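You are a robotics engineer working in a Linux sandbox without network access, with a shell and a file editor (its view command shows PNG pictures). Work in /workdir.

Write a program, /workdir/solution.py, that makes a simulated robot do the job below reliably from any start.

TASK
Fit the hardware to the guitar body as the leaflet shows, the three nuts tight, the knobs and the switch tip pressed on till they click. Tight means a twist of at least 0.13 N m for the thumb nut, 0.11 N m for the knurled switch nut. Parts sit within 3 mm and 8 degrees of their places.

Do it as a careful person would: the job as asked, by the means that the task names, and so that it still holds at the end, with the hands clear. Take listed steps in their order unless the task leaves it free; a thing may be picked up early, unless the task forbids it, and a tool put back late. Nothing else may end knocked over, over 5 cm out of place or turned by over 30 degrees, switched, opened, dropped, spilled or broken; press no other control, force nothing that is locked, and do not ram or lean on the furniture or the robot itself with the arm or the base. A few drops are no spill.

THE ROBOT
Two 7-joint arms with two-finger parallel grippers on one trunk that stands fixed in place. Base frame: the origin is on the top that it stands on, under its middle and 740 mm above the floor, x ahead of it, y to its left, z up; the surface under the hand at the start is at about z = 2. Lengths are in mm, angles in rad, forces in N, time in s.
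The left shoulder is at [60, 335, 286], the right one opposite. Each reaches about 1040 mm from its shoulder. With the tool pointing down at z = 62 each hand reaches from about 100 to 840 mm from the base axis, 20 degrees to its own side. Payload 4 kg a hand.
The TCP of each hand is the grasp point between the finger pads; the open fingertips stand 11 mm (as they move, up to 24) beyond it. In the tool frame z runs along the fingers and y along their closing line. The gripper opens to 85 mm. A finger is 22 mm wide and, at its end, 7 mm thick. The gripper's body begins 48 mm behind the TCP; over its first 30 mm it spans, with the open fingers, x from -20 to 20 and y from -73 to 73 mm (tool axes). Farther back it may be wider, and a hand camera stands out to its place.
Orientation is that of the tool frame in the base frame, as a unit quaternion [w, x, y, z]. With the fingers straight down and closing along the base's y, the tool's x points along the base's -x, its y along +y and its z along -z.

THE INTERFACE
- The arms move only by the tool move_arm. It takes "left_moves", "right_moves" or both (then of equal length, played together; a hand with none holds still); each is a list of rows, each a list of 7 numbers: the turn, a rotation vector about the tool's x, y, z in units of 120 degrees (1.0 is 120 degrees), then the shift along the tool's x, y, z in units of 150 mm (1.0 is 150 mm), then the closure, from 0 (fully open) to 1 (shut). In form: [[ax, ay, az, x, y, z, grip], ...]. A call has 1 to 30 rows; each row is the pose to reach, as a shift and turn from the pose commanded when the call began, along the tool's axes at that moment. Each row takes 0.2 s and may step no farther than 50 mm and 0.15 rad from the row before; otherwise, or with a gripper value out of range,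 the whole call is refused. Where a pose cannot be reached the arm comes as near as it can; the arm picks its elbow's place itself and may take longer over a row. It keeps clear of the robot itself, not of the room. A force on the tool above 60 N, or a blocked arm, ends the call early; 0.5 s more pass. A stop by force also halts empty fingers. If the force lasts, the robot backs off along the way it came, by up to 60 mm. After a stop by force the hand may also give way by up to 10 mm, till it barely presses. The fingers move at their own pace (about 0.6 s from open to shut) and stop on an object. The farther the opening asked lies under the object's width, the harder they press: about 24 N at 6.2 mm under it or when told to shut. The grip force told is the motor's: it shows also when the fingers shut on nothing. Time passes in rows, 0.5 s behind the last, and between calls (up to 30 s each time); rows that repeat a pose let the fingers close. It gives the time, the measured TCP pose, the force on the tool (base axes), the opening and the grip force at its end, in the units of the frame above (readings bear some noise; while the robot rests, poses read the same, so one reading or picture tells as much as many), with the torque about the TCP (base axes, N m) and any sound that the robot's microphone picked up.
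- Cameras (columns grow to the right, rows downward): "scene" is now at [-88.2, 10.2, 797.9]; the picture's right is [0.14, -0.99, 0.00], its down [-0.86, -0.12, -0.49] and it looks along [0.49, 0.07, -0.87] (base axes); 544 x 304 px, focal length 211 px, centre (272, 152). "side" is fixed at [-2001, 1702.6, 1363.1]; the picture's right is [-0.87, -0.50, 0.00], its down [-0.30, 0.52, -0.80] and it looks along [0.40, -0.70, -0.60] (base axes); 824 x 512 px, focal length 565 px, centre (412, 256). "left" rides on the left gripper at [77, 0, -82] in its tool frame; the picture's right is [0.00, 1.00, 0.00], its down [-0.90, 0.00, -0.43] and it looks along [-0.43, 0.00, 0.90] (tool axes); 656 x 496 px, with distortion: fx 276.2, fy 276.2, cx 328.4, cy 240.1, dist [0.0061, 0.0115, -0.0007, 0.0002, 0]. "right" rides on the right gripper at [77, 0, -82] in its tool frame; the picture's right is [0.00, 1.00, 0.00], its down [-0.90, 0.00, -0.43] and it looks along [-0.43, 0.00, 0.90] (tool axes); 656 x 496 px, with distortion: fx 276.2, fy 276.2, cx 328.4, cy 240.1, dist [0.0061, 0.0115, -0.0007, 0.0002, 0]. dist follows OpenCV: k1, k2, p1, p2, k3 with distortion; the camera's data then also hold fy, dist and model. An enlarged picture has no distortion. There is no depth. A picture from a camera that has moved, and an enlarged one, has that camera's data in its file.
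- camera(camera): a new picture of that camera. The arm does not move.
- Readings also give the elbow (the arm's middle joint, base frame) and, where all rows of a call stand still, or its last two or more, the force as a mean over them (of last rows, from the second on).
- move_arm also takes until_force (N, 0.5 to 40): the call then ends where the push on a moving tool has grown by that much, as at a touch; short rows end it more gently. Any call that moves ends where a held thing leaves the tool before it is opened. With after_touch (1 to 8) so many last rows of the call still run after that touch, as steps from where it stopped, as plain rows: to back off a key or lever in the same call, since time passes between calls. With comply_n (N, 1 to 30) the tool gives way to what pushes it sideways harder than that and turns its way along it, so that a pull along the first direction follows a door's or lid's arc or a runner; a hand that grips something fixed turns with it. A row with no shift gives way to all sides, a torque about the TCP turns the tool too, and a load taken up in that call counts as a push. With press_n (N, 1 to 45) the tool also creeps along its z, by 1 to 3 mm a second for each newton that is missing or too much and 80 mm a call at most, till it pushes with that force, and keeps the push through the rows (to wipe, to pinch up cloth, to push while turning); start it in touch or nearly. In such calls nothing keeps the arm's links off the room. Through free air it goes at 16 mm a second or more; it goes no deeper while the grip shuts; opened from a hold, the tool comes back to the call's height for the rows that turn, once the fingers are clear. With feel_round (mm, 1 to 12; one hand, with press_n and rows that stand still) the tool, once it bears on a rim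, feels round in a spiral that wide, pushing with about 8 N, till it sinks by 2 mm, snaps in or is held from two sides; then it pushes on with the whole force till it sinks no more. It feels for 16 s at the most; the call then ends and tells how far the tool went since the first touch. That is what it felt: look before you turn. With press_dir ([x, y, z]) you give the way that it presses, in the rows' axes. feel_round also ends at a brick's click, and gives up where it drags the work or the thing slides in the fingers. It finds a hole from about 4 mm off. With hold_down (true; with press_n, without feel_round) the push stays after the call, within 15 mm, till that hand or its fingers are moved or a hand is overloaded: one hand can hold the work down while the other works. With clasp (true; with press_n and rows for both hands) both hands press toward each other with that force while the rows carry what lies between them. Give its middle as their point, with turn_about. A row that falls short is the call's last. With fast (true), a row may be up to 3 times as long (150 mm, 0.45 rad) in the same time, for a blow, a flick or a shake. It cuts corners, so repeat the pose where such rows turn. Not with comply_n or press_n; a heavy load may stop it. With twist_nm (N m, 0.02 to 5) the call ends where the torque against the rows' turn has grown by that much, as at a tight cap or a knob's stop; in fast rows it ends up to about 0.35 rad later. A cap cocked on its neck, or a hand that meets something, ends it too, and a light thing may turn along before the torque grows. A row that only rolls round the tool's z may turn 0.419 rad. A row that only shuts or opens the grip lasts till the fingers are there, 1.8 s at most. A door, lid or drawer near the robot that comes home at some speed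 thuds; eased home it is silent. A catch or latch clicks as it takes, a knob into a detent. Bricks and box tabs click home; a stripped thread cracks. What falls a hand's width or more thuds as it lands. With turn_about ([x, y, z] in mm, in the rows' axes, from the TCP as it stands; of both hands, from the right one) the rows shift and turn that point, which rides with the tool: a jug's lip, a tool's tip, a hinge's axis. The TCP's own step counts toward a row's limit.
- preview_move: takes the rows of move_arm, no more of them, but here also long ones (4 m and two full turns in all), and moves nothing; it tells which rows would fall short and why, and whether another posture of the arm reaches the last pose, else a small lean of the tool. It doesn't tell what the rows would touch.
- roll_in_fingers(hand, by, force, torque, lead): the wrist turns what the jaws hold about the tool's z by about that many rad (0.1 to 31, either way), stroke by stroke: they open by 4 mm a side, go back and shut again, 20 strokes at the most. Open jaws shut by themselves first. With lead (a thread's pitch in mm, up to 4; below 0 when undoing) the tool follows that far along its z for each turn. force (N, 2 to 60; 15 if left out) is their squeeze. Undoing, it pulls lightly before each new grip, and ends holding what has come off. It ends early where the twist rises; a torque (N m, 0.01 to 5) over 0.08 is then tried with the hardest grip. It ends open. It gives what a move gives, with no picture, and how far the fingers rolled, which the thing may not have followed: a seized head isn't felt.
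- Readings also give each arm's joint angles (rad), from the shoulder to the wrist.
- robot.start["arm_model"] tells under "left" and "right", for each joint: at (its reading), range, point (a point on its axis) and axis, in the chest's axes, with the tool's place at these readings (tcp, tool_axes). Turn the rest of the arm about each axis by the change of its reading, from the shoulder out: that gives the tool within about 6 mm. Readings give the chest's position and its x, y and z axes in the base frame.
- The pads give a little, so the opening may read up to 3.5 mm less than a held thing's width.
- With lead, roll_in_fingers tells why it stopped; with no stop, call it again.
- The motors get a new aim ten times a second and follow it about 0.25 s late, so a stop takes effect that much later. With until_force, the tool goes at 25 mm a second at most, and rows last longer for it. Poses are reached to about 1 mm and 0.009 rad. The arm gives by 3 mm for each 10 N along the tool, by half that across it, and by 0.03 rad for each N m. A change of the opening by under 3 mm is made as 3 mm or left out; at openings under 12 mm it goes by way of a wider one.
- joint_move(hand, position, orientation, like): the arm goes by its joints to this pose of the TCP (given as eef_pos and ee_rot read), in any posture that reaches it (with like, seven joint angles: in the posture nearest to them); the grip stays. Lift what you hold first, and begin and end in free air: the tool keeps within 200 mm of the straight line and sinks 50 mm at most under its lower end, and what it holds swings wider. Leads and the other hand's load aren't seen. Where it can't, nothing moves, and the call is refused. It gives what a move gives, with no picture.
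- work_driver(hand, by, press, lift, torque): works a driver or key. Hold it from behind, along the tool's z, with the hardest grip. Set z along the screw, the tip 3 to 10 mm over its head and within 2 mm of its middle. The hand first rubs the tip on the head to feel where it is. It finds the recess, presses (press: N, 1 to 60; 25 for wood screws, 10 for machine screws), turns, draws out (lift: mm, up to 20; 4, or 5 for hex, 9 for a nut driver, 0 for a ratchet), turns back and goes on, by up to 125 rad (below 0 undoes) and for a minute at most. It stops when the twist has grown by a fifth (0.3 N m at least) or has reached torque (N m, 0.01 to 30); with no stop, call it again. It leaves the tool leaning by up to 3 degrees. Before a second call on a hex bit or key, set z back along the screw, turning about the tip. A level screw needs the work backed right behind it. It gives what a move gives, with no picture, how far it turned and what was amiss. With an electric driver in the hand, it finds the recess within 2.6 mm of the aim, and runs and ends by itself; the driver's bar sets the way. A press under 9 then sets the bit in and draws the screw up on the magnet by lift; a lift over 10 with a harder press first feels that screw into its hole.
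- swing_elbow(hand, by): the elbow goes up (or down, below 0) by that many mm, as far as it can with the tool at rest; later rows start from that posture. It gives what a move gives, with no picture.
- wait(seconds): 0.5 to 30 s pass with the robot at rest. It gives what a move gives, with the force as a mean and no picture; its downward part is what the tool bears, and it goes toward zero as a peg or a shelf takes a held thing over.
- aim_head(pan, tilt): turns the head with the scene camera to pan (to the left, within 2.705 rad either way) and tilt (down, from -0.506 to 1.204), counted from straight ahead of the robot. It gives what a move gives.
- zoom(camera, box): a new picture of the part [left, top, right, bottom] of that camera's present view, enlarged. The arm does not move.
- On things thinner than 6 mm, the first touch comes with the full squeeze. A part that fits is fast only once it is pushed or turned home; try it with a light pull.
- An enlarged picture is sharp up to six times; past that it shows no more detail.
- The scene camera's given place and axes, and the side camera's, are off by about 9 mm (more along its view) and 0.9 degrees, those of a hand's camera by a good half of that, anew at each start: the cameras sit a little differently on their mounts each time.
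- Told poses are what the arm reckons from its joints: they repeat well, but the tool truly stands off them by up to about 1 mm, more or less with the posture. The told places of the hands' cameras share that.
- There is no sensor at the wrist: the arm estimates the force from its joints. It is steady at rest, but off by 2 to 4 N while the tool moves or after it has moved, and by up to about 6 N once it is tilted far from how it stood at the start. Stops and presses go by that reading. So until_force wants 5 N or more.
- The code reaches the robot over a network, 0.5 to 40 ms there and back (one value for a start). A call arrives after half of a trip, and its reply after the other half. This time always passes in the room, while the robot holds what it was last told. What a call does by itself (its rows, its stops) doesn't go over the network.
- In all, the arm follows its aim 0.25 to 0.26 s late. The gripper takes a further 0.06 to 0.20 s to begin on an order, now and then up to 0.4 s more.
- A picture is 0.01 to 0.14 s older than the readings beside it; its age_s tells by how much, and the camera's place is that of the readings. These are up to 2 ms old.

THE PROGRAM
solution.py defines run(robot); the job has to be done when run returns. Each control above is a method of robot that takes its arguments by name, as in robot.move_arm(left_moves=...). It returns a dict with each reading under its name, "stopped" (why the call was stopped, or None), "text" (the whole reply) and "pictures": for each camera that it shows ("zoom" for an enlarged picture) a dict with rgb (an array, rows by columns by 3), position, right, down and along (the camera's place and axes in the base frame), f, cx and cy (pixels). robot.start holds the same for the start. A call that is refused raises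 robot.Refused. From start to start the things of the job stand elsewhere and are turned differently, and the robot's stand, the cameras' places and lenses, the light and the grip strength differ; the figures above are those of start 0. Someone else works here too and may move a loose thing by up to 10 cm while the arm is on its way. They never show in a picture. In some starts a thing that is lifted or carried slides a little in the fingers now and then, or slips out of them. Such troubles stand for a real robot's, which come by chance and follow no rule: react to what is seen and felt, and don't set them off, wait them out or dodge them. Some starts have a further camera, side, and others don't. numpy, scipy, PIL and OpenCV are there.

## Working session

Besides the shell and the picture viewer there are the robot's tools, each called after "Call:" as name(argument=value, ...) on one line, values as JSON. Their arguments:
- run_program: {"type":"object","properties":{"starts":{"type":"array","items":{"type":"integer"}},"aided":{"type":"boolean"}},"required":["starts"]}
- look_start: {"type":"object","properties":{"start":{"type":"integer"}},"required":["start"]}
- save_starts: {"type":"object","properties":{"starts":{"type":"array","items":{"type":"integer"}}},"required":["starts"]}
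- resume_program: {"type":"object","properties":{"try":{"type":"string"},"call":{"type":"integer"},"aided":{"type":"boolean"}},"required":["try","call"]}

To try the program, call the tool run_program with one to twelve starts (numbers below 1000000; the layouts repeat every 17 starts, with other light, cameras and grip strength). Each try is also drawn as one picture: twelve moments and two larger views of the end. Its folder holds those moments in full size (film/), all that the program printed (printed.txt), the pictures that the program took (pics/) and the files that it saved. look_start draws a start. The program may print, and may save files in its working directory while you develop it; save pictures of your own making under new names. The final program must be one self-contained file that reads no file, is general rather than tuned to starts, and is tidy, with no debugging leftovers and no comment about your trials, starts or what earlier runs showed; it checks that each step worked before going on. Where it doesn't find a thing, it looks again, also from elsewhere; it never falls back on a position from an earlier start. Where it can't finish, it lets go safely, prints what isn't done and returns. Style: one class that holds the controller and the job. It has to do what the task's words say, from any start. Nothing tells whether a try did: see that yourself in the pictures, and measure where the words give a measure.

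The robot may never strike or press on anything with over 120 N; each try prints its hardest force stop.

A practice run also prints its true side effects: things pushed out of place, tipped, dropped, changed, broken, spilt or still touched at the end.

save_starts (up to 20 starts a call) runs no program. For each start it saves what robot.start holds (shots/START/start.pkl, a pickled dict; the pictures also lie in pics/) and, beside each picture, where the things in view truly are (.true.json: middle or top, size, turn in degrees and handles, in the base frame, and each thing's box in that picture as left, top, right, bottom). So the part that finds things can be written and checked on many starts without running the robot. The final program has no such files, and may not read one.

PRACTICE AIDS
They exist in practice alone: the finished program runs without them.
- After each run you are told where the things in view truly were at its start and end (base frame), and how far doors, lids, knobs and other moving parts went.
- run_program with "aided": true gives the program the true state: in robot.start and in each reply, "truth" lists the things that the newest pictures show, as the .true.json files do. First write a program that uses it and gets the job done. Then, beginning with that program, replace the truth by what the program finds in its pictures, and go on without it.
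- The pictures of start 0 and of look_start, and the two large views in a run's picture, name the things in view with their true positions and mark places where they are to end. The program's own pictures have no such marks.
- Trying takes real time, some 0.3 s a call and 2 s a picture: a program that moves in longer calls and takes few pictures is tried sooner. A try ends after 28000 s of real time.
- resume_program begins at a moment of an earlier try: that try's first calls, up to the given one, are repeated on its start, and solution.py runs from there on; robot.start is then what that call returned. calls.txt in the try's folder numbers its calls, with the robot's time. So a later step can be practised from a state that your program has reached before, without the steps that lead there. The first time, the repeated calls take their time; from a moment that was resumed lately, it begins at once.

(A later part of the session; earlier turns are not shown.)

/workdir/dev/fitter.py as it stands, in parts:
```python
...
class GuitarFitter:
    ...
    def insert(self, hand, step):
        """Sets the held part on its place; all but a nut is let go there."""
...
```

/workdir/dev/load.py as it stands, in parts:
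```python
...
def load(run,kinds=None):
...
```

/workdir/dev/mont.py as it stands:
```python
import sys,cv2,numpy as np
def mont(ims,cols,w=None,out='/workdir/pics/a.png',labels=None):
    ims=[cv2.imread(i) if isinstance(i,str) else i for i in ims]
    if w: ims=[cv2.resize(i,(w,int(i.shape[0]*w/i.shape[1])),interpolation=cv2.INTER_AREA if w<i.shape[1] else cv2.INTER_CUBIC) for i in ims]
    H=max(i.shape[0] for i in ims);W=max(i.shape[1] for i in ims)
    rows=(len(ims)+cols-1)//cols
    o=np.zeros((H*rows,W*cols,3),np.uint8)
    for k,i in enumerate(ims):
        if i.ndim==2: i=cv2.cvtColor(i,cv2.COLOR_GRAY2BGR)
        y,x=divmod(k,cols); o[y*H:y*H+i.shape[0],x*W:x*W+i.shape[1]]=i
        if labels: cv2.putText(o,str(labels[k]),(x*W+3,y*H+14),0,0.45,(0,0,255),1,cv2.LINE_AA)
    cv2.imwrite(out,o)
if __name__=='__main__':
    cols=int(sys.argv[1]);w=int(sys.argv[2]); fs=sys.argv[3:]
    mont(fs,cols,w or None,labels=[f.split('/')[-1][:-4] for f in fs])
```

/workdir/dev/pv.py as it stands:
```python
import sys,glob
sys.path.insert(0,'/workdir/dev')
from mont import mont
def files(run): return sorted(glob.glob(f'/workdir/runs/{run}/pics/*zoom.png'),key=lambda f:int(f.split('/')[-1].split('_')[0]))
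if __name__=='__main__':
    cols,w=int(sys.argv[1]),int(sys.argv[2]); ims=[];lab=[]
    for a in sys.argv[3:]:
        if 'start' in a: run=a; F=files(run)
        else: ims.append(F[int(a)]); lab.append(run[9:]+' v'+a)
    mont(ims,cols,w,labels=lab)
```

View /workdir/runs/038_start523/film.png

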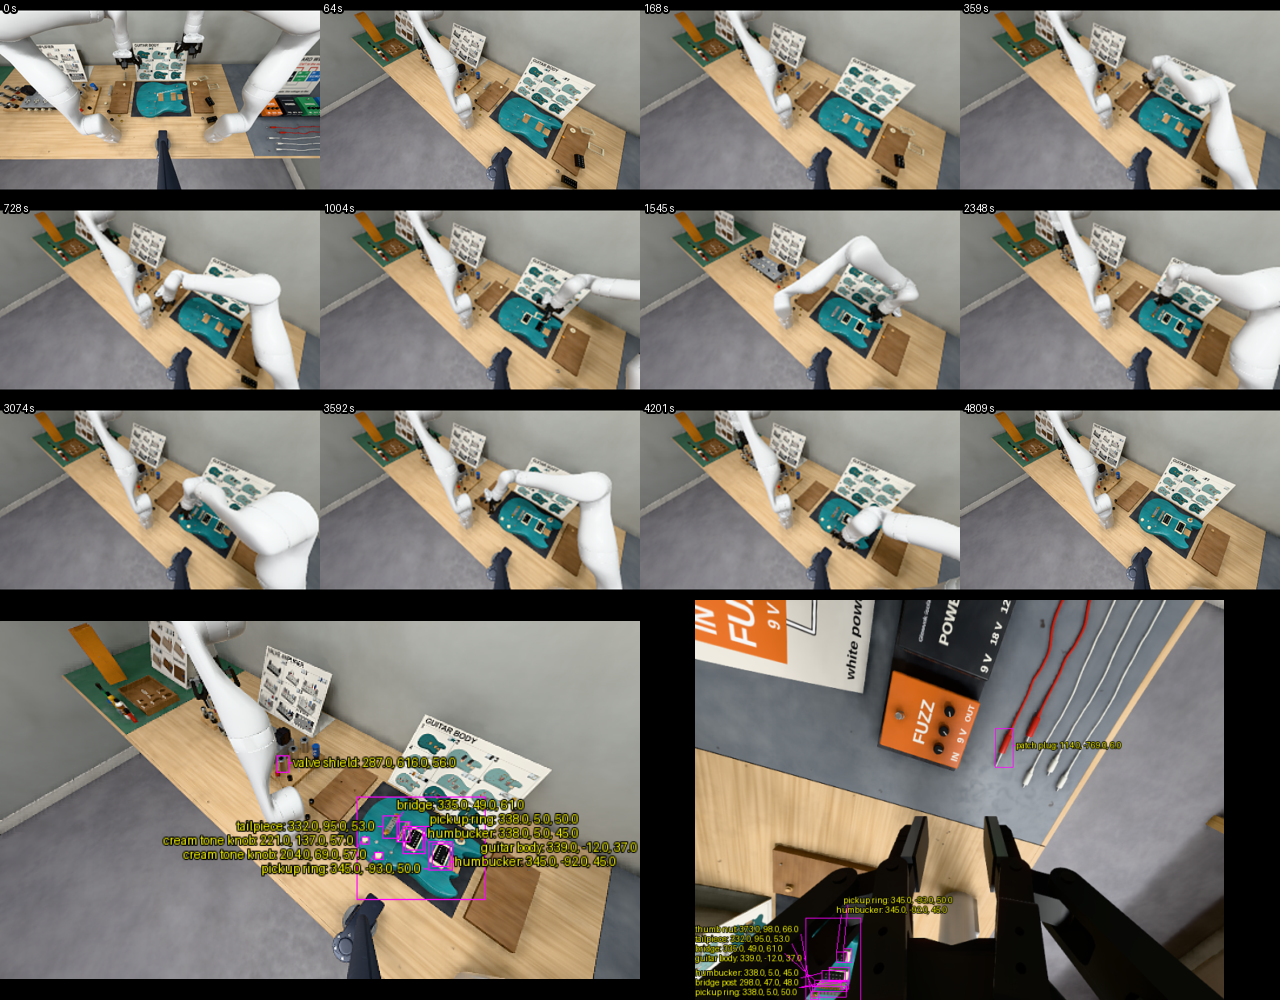

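```bash
cd /workdir/dev; python3 pv.py 7 228 038_start523 207 208 209 210 211 212 213 214 215 216 217 218 219 220 221 222 223 224 225 226 227 228 229 230 231 232 233 234 235 236 237 238 239 240 241 242 243 244 245 246 247 248 249 250 251 252 253 254 255; cp ../pics/a.png ../pics/f523.png
python3 - <<'E'
import json,numpy as np,sys
sys.path.insert(0,'/workdir/dev')
from pv import files
from mont import mont
B={'037_start513':(364,106,-90),'037_start518':(284,-10,-1),'037_start519':(365,7,-90),'037_start520':(357,-90,-93),'038_start522':(364,7,-90),'038_start524':(220,-593,178),'038_start525':(364,-94,-90),'038_start538':(364,6,-90)}
ims=[];lab=[]
for run,(x,y,a) in B.items():
    c,s=np.cos(np.radians(a)),np.sin(np.radians(a)); F=files(run); J=[json.load(open(f[:-3]+'json')) for f in F]
    for name,(u,v,z),which in (('post1',(-44,-37,52),0),('post2',(-44,37,52),0),('bridge',(-44,0,60),0),('nut1',(-90,-41,66),0),('nut2',(-90,41,66),0),('switch',(136,92,66),0)):
        u-=17; p=np.array([x+c*u-s*v,y+s*u+c*v,z]); hit=[]
        for i,d in enumerate(J):
            q=np.array([d['right'],d['down'],d['along']])@(p-d['position'])
            if 0<q[2]<330 and np.hypot(d['f']*q[0]/q[2]+d['cx']-328,d['f']*q[1]/q[2]+d['cy']-250)*q[2]/d['f']<14 and 328*q[2]/d['f']<100: hit.append(i)
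        if hit: ims.append(F[hit[-1]]); lab.append(f'{run[9:]} {name}')
        else: print('no view',run,name); ims.append(F[0]); lab.append('none')
mont(ims,6,230,labels=lab)
E
for d in /workdir/runs/03[78]_start*; do [ -f $d/calls.txt ] && echo "$(basename $d) unsure=$(grep -c 'not known' $d/printed.txt) slips=$(grep -c slipped $d/printed.txt)"; done
```

```text
037_start513 unsure=0 slips=0
037_start514 unsure=0 slips=1
037_start518 unsure=0 slips=0
037_start519 unsure=0 slips=0
037_start520 unsure=0 slips=0
038_start522 unsure=0 slips=0
038_start523 unsure=0 slips=1
038_start524 unsure=0 slips=0
038_start525 unsure=0 slips=0
038_start538 unsure=0 slips=1
```

View /workdir/pics/f523.png

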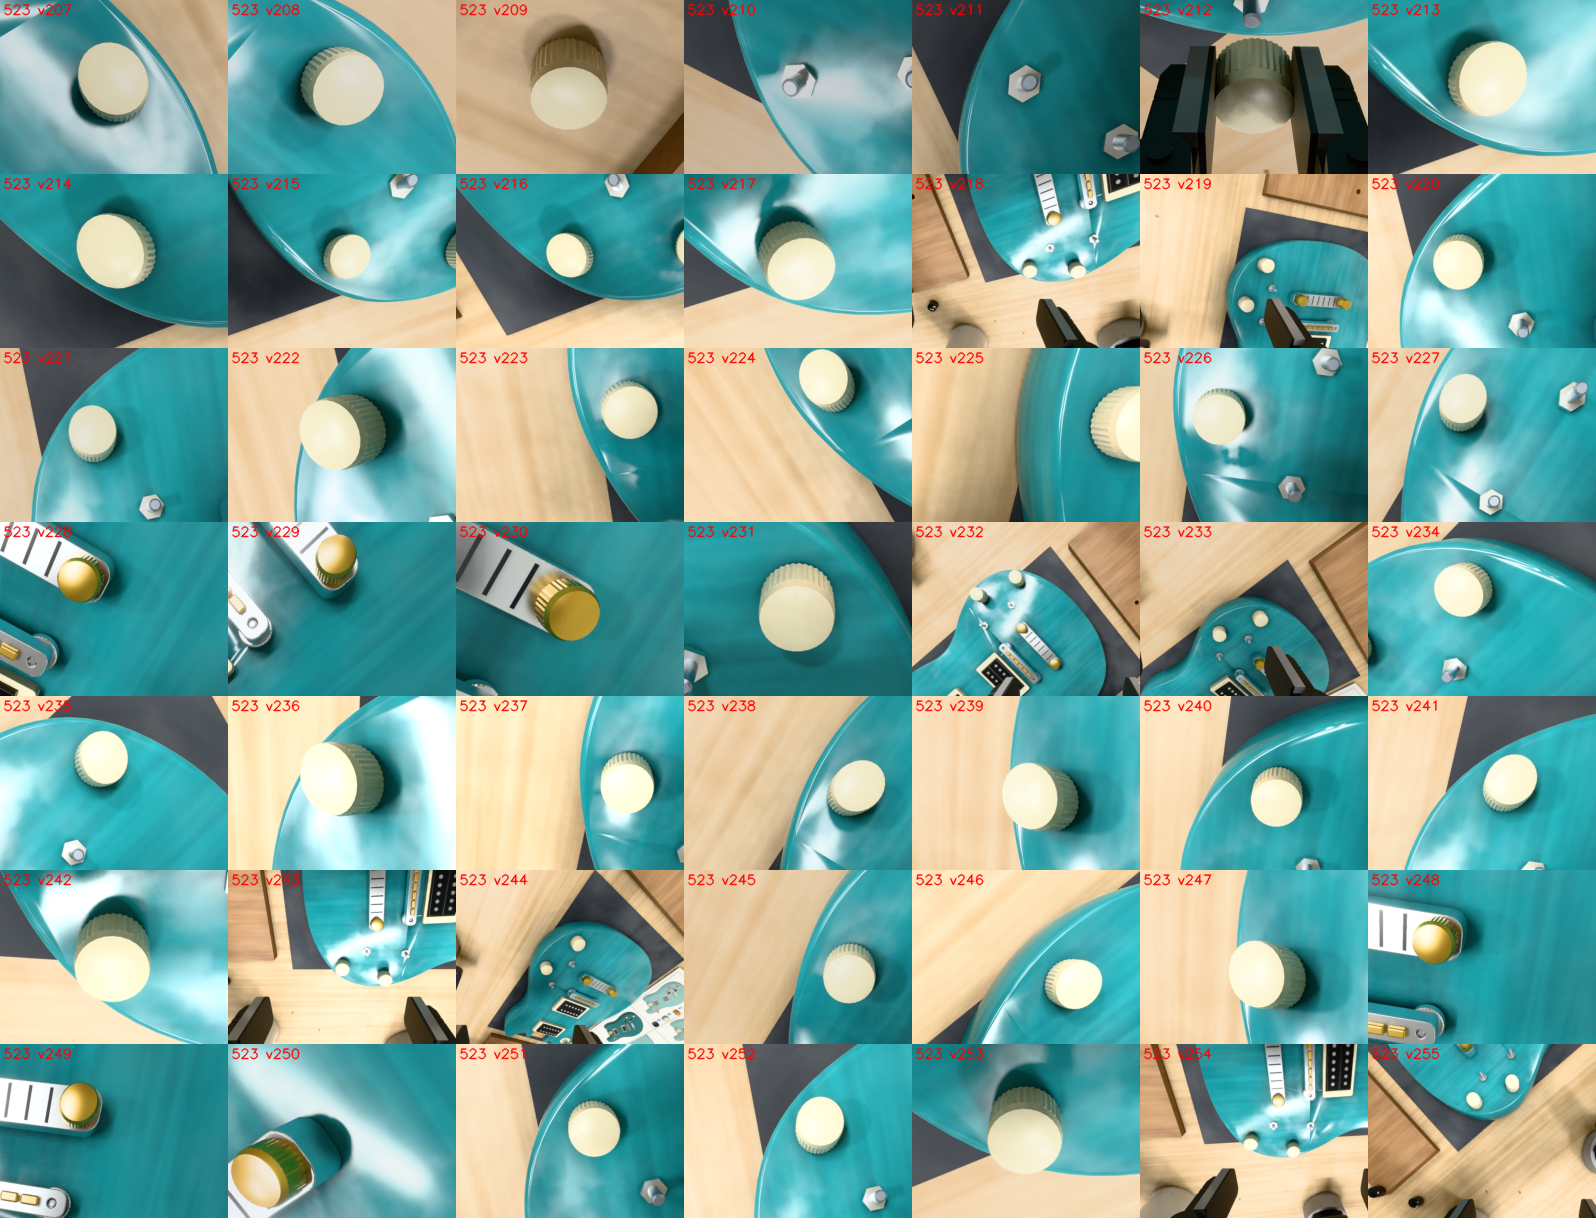

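View /workdir/pics/a.png

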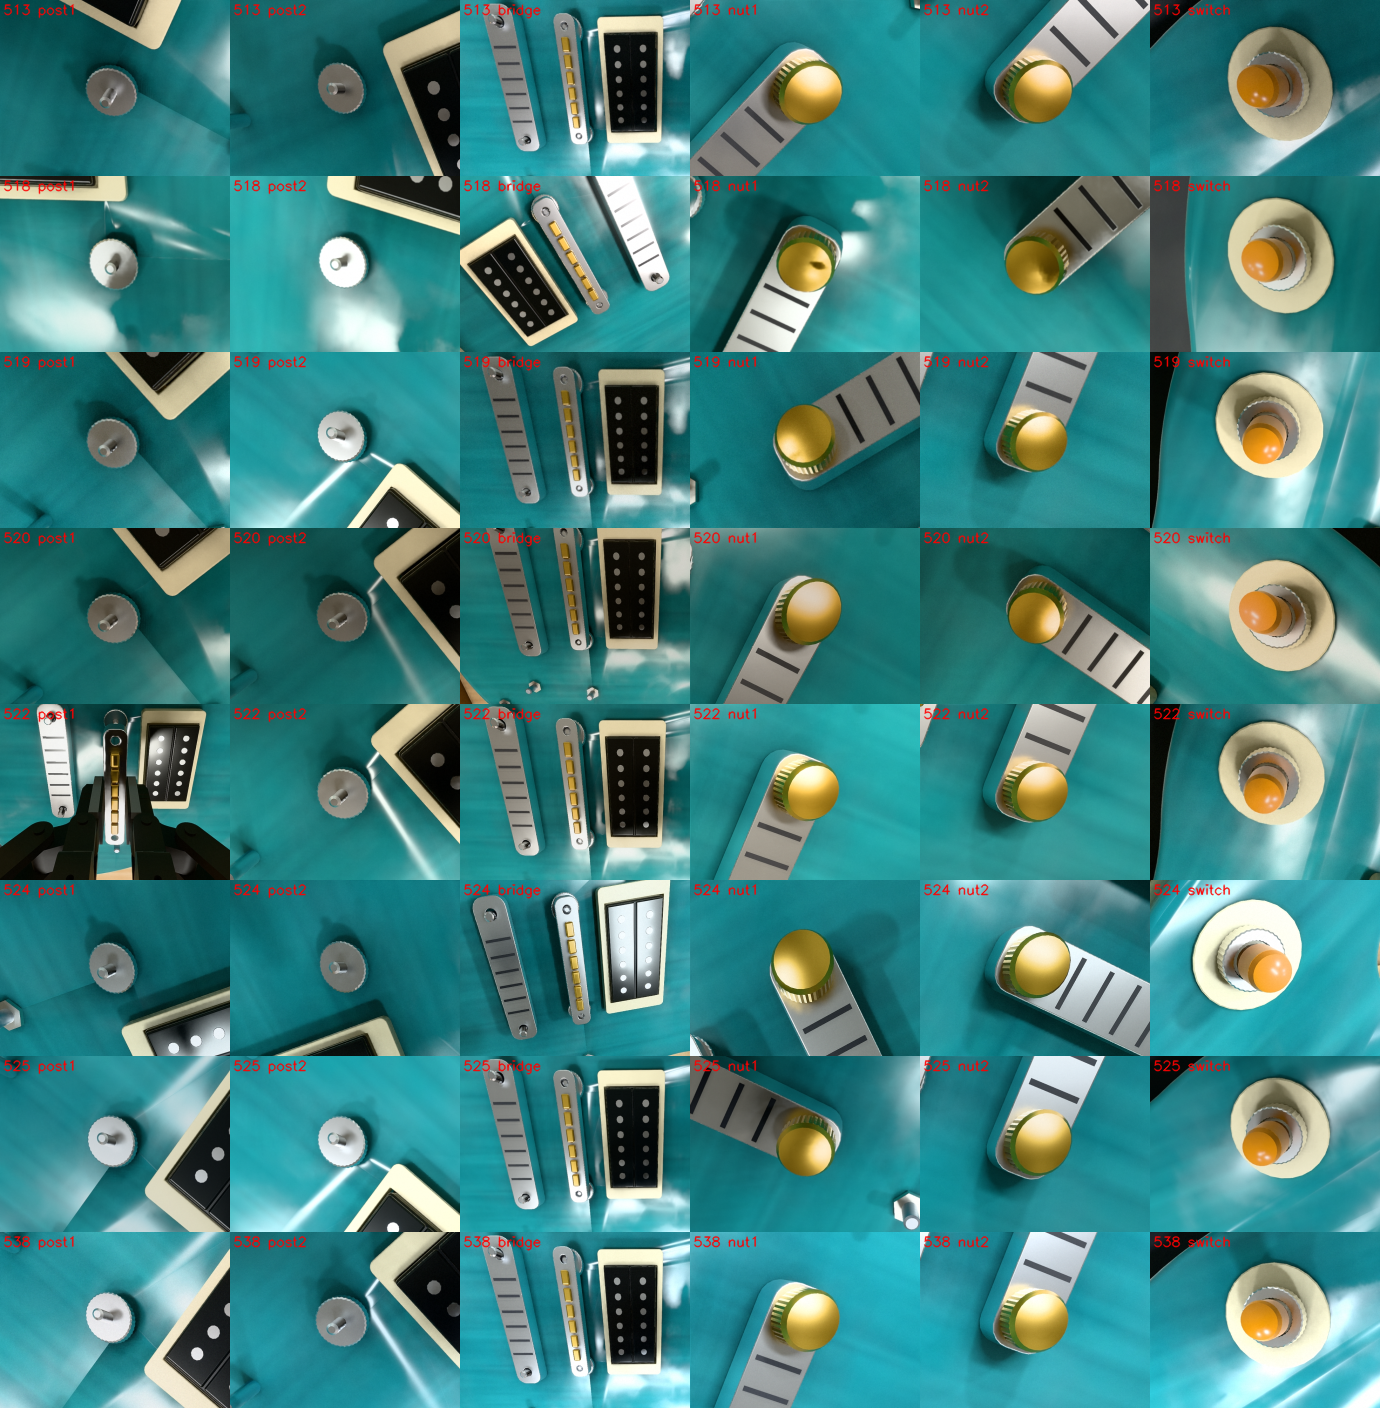

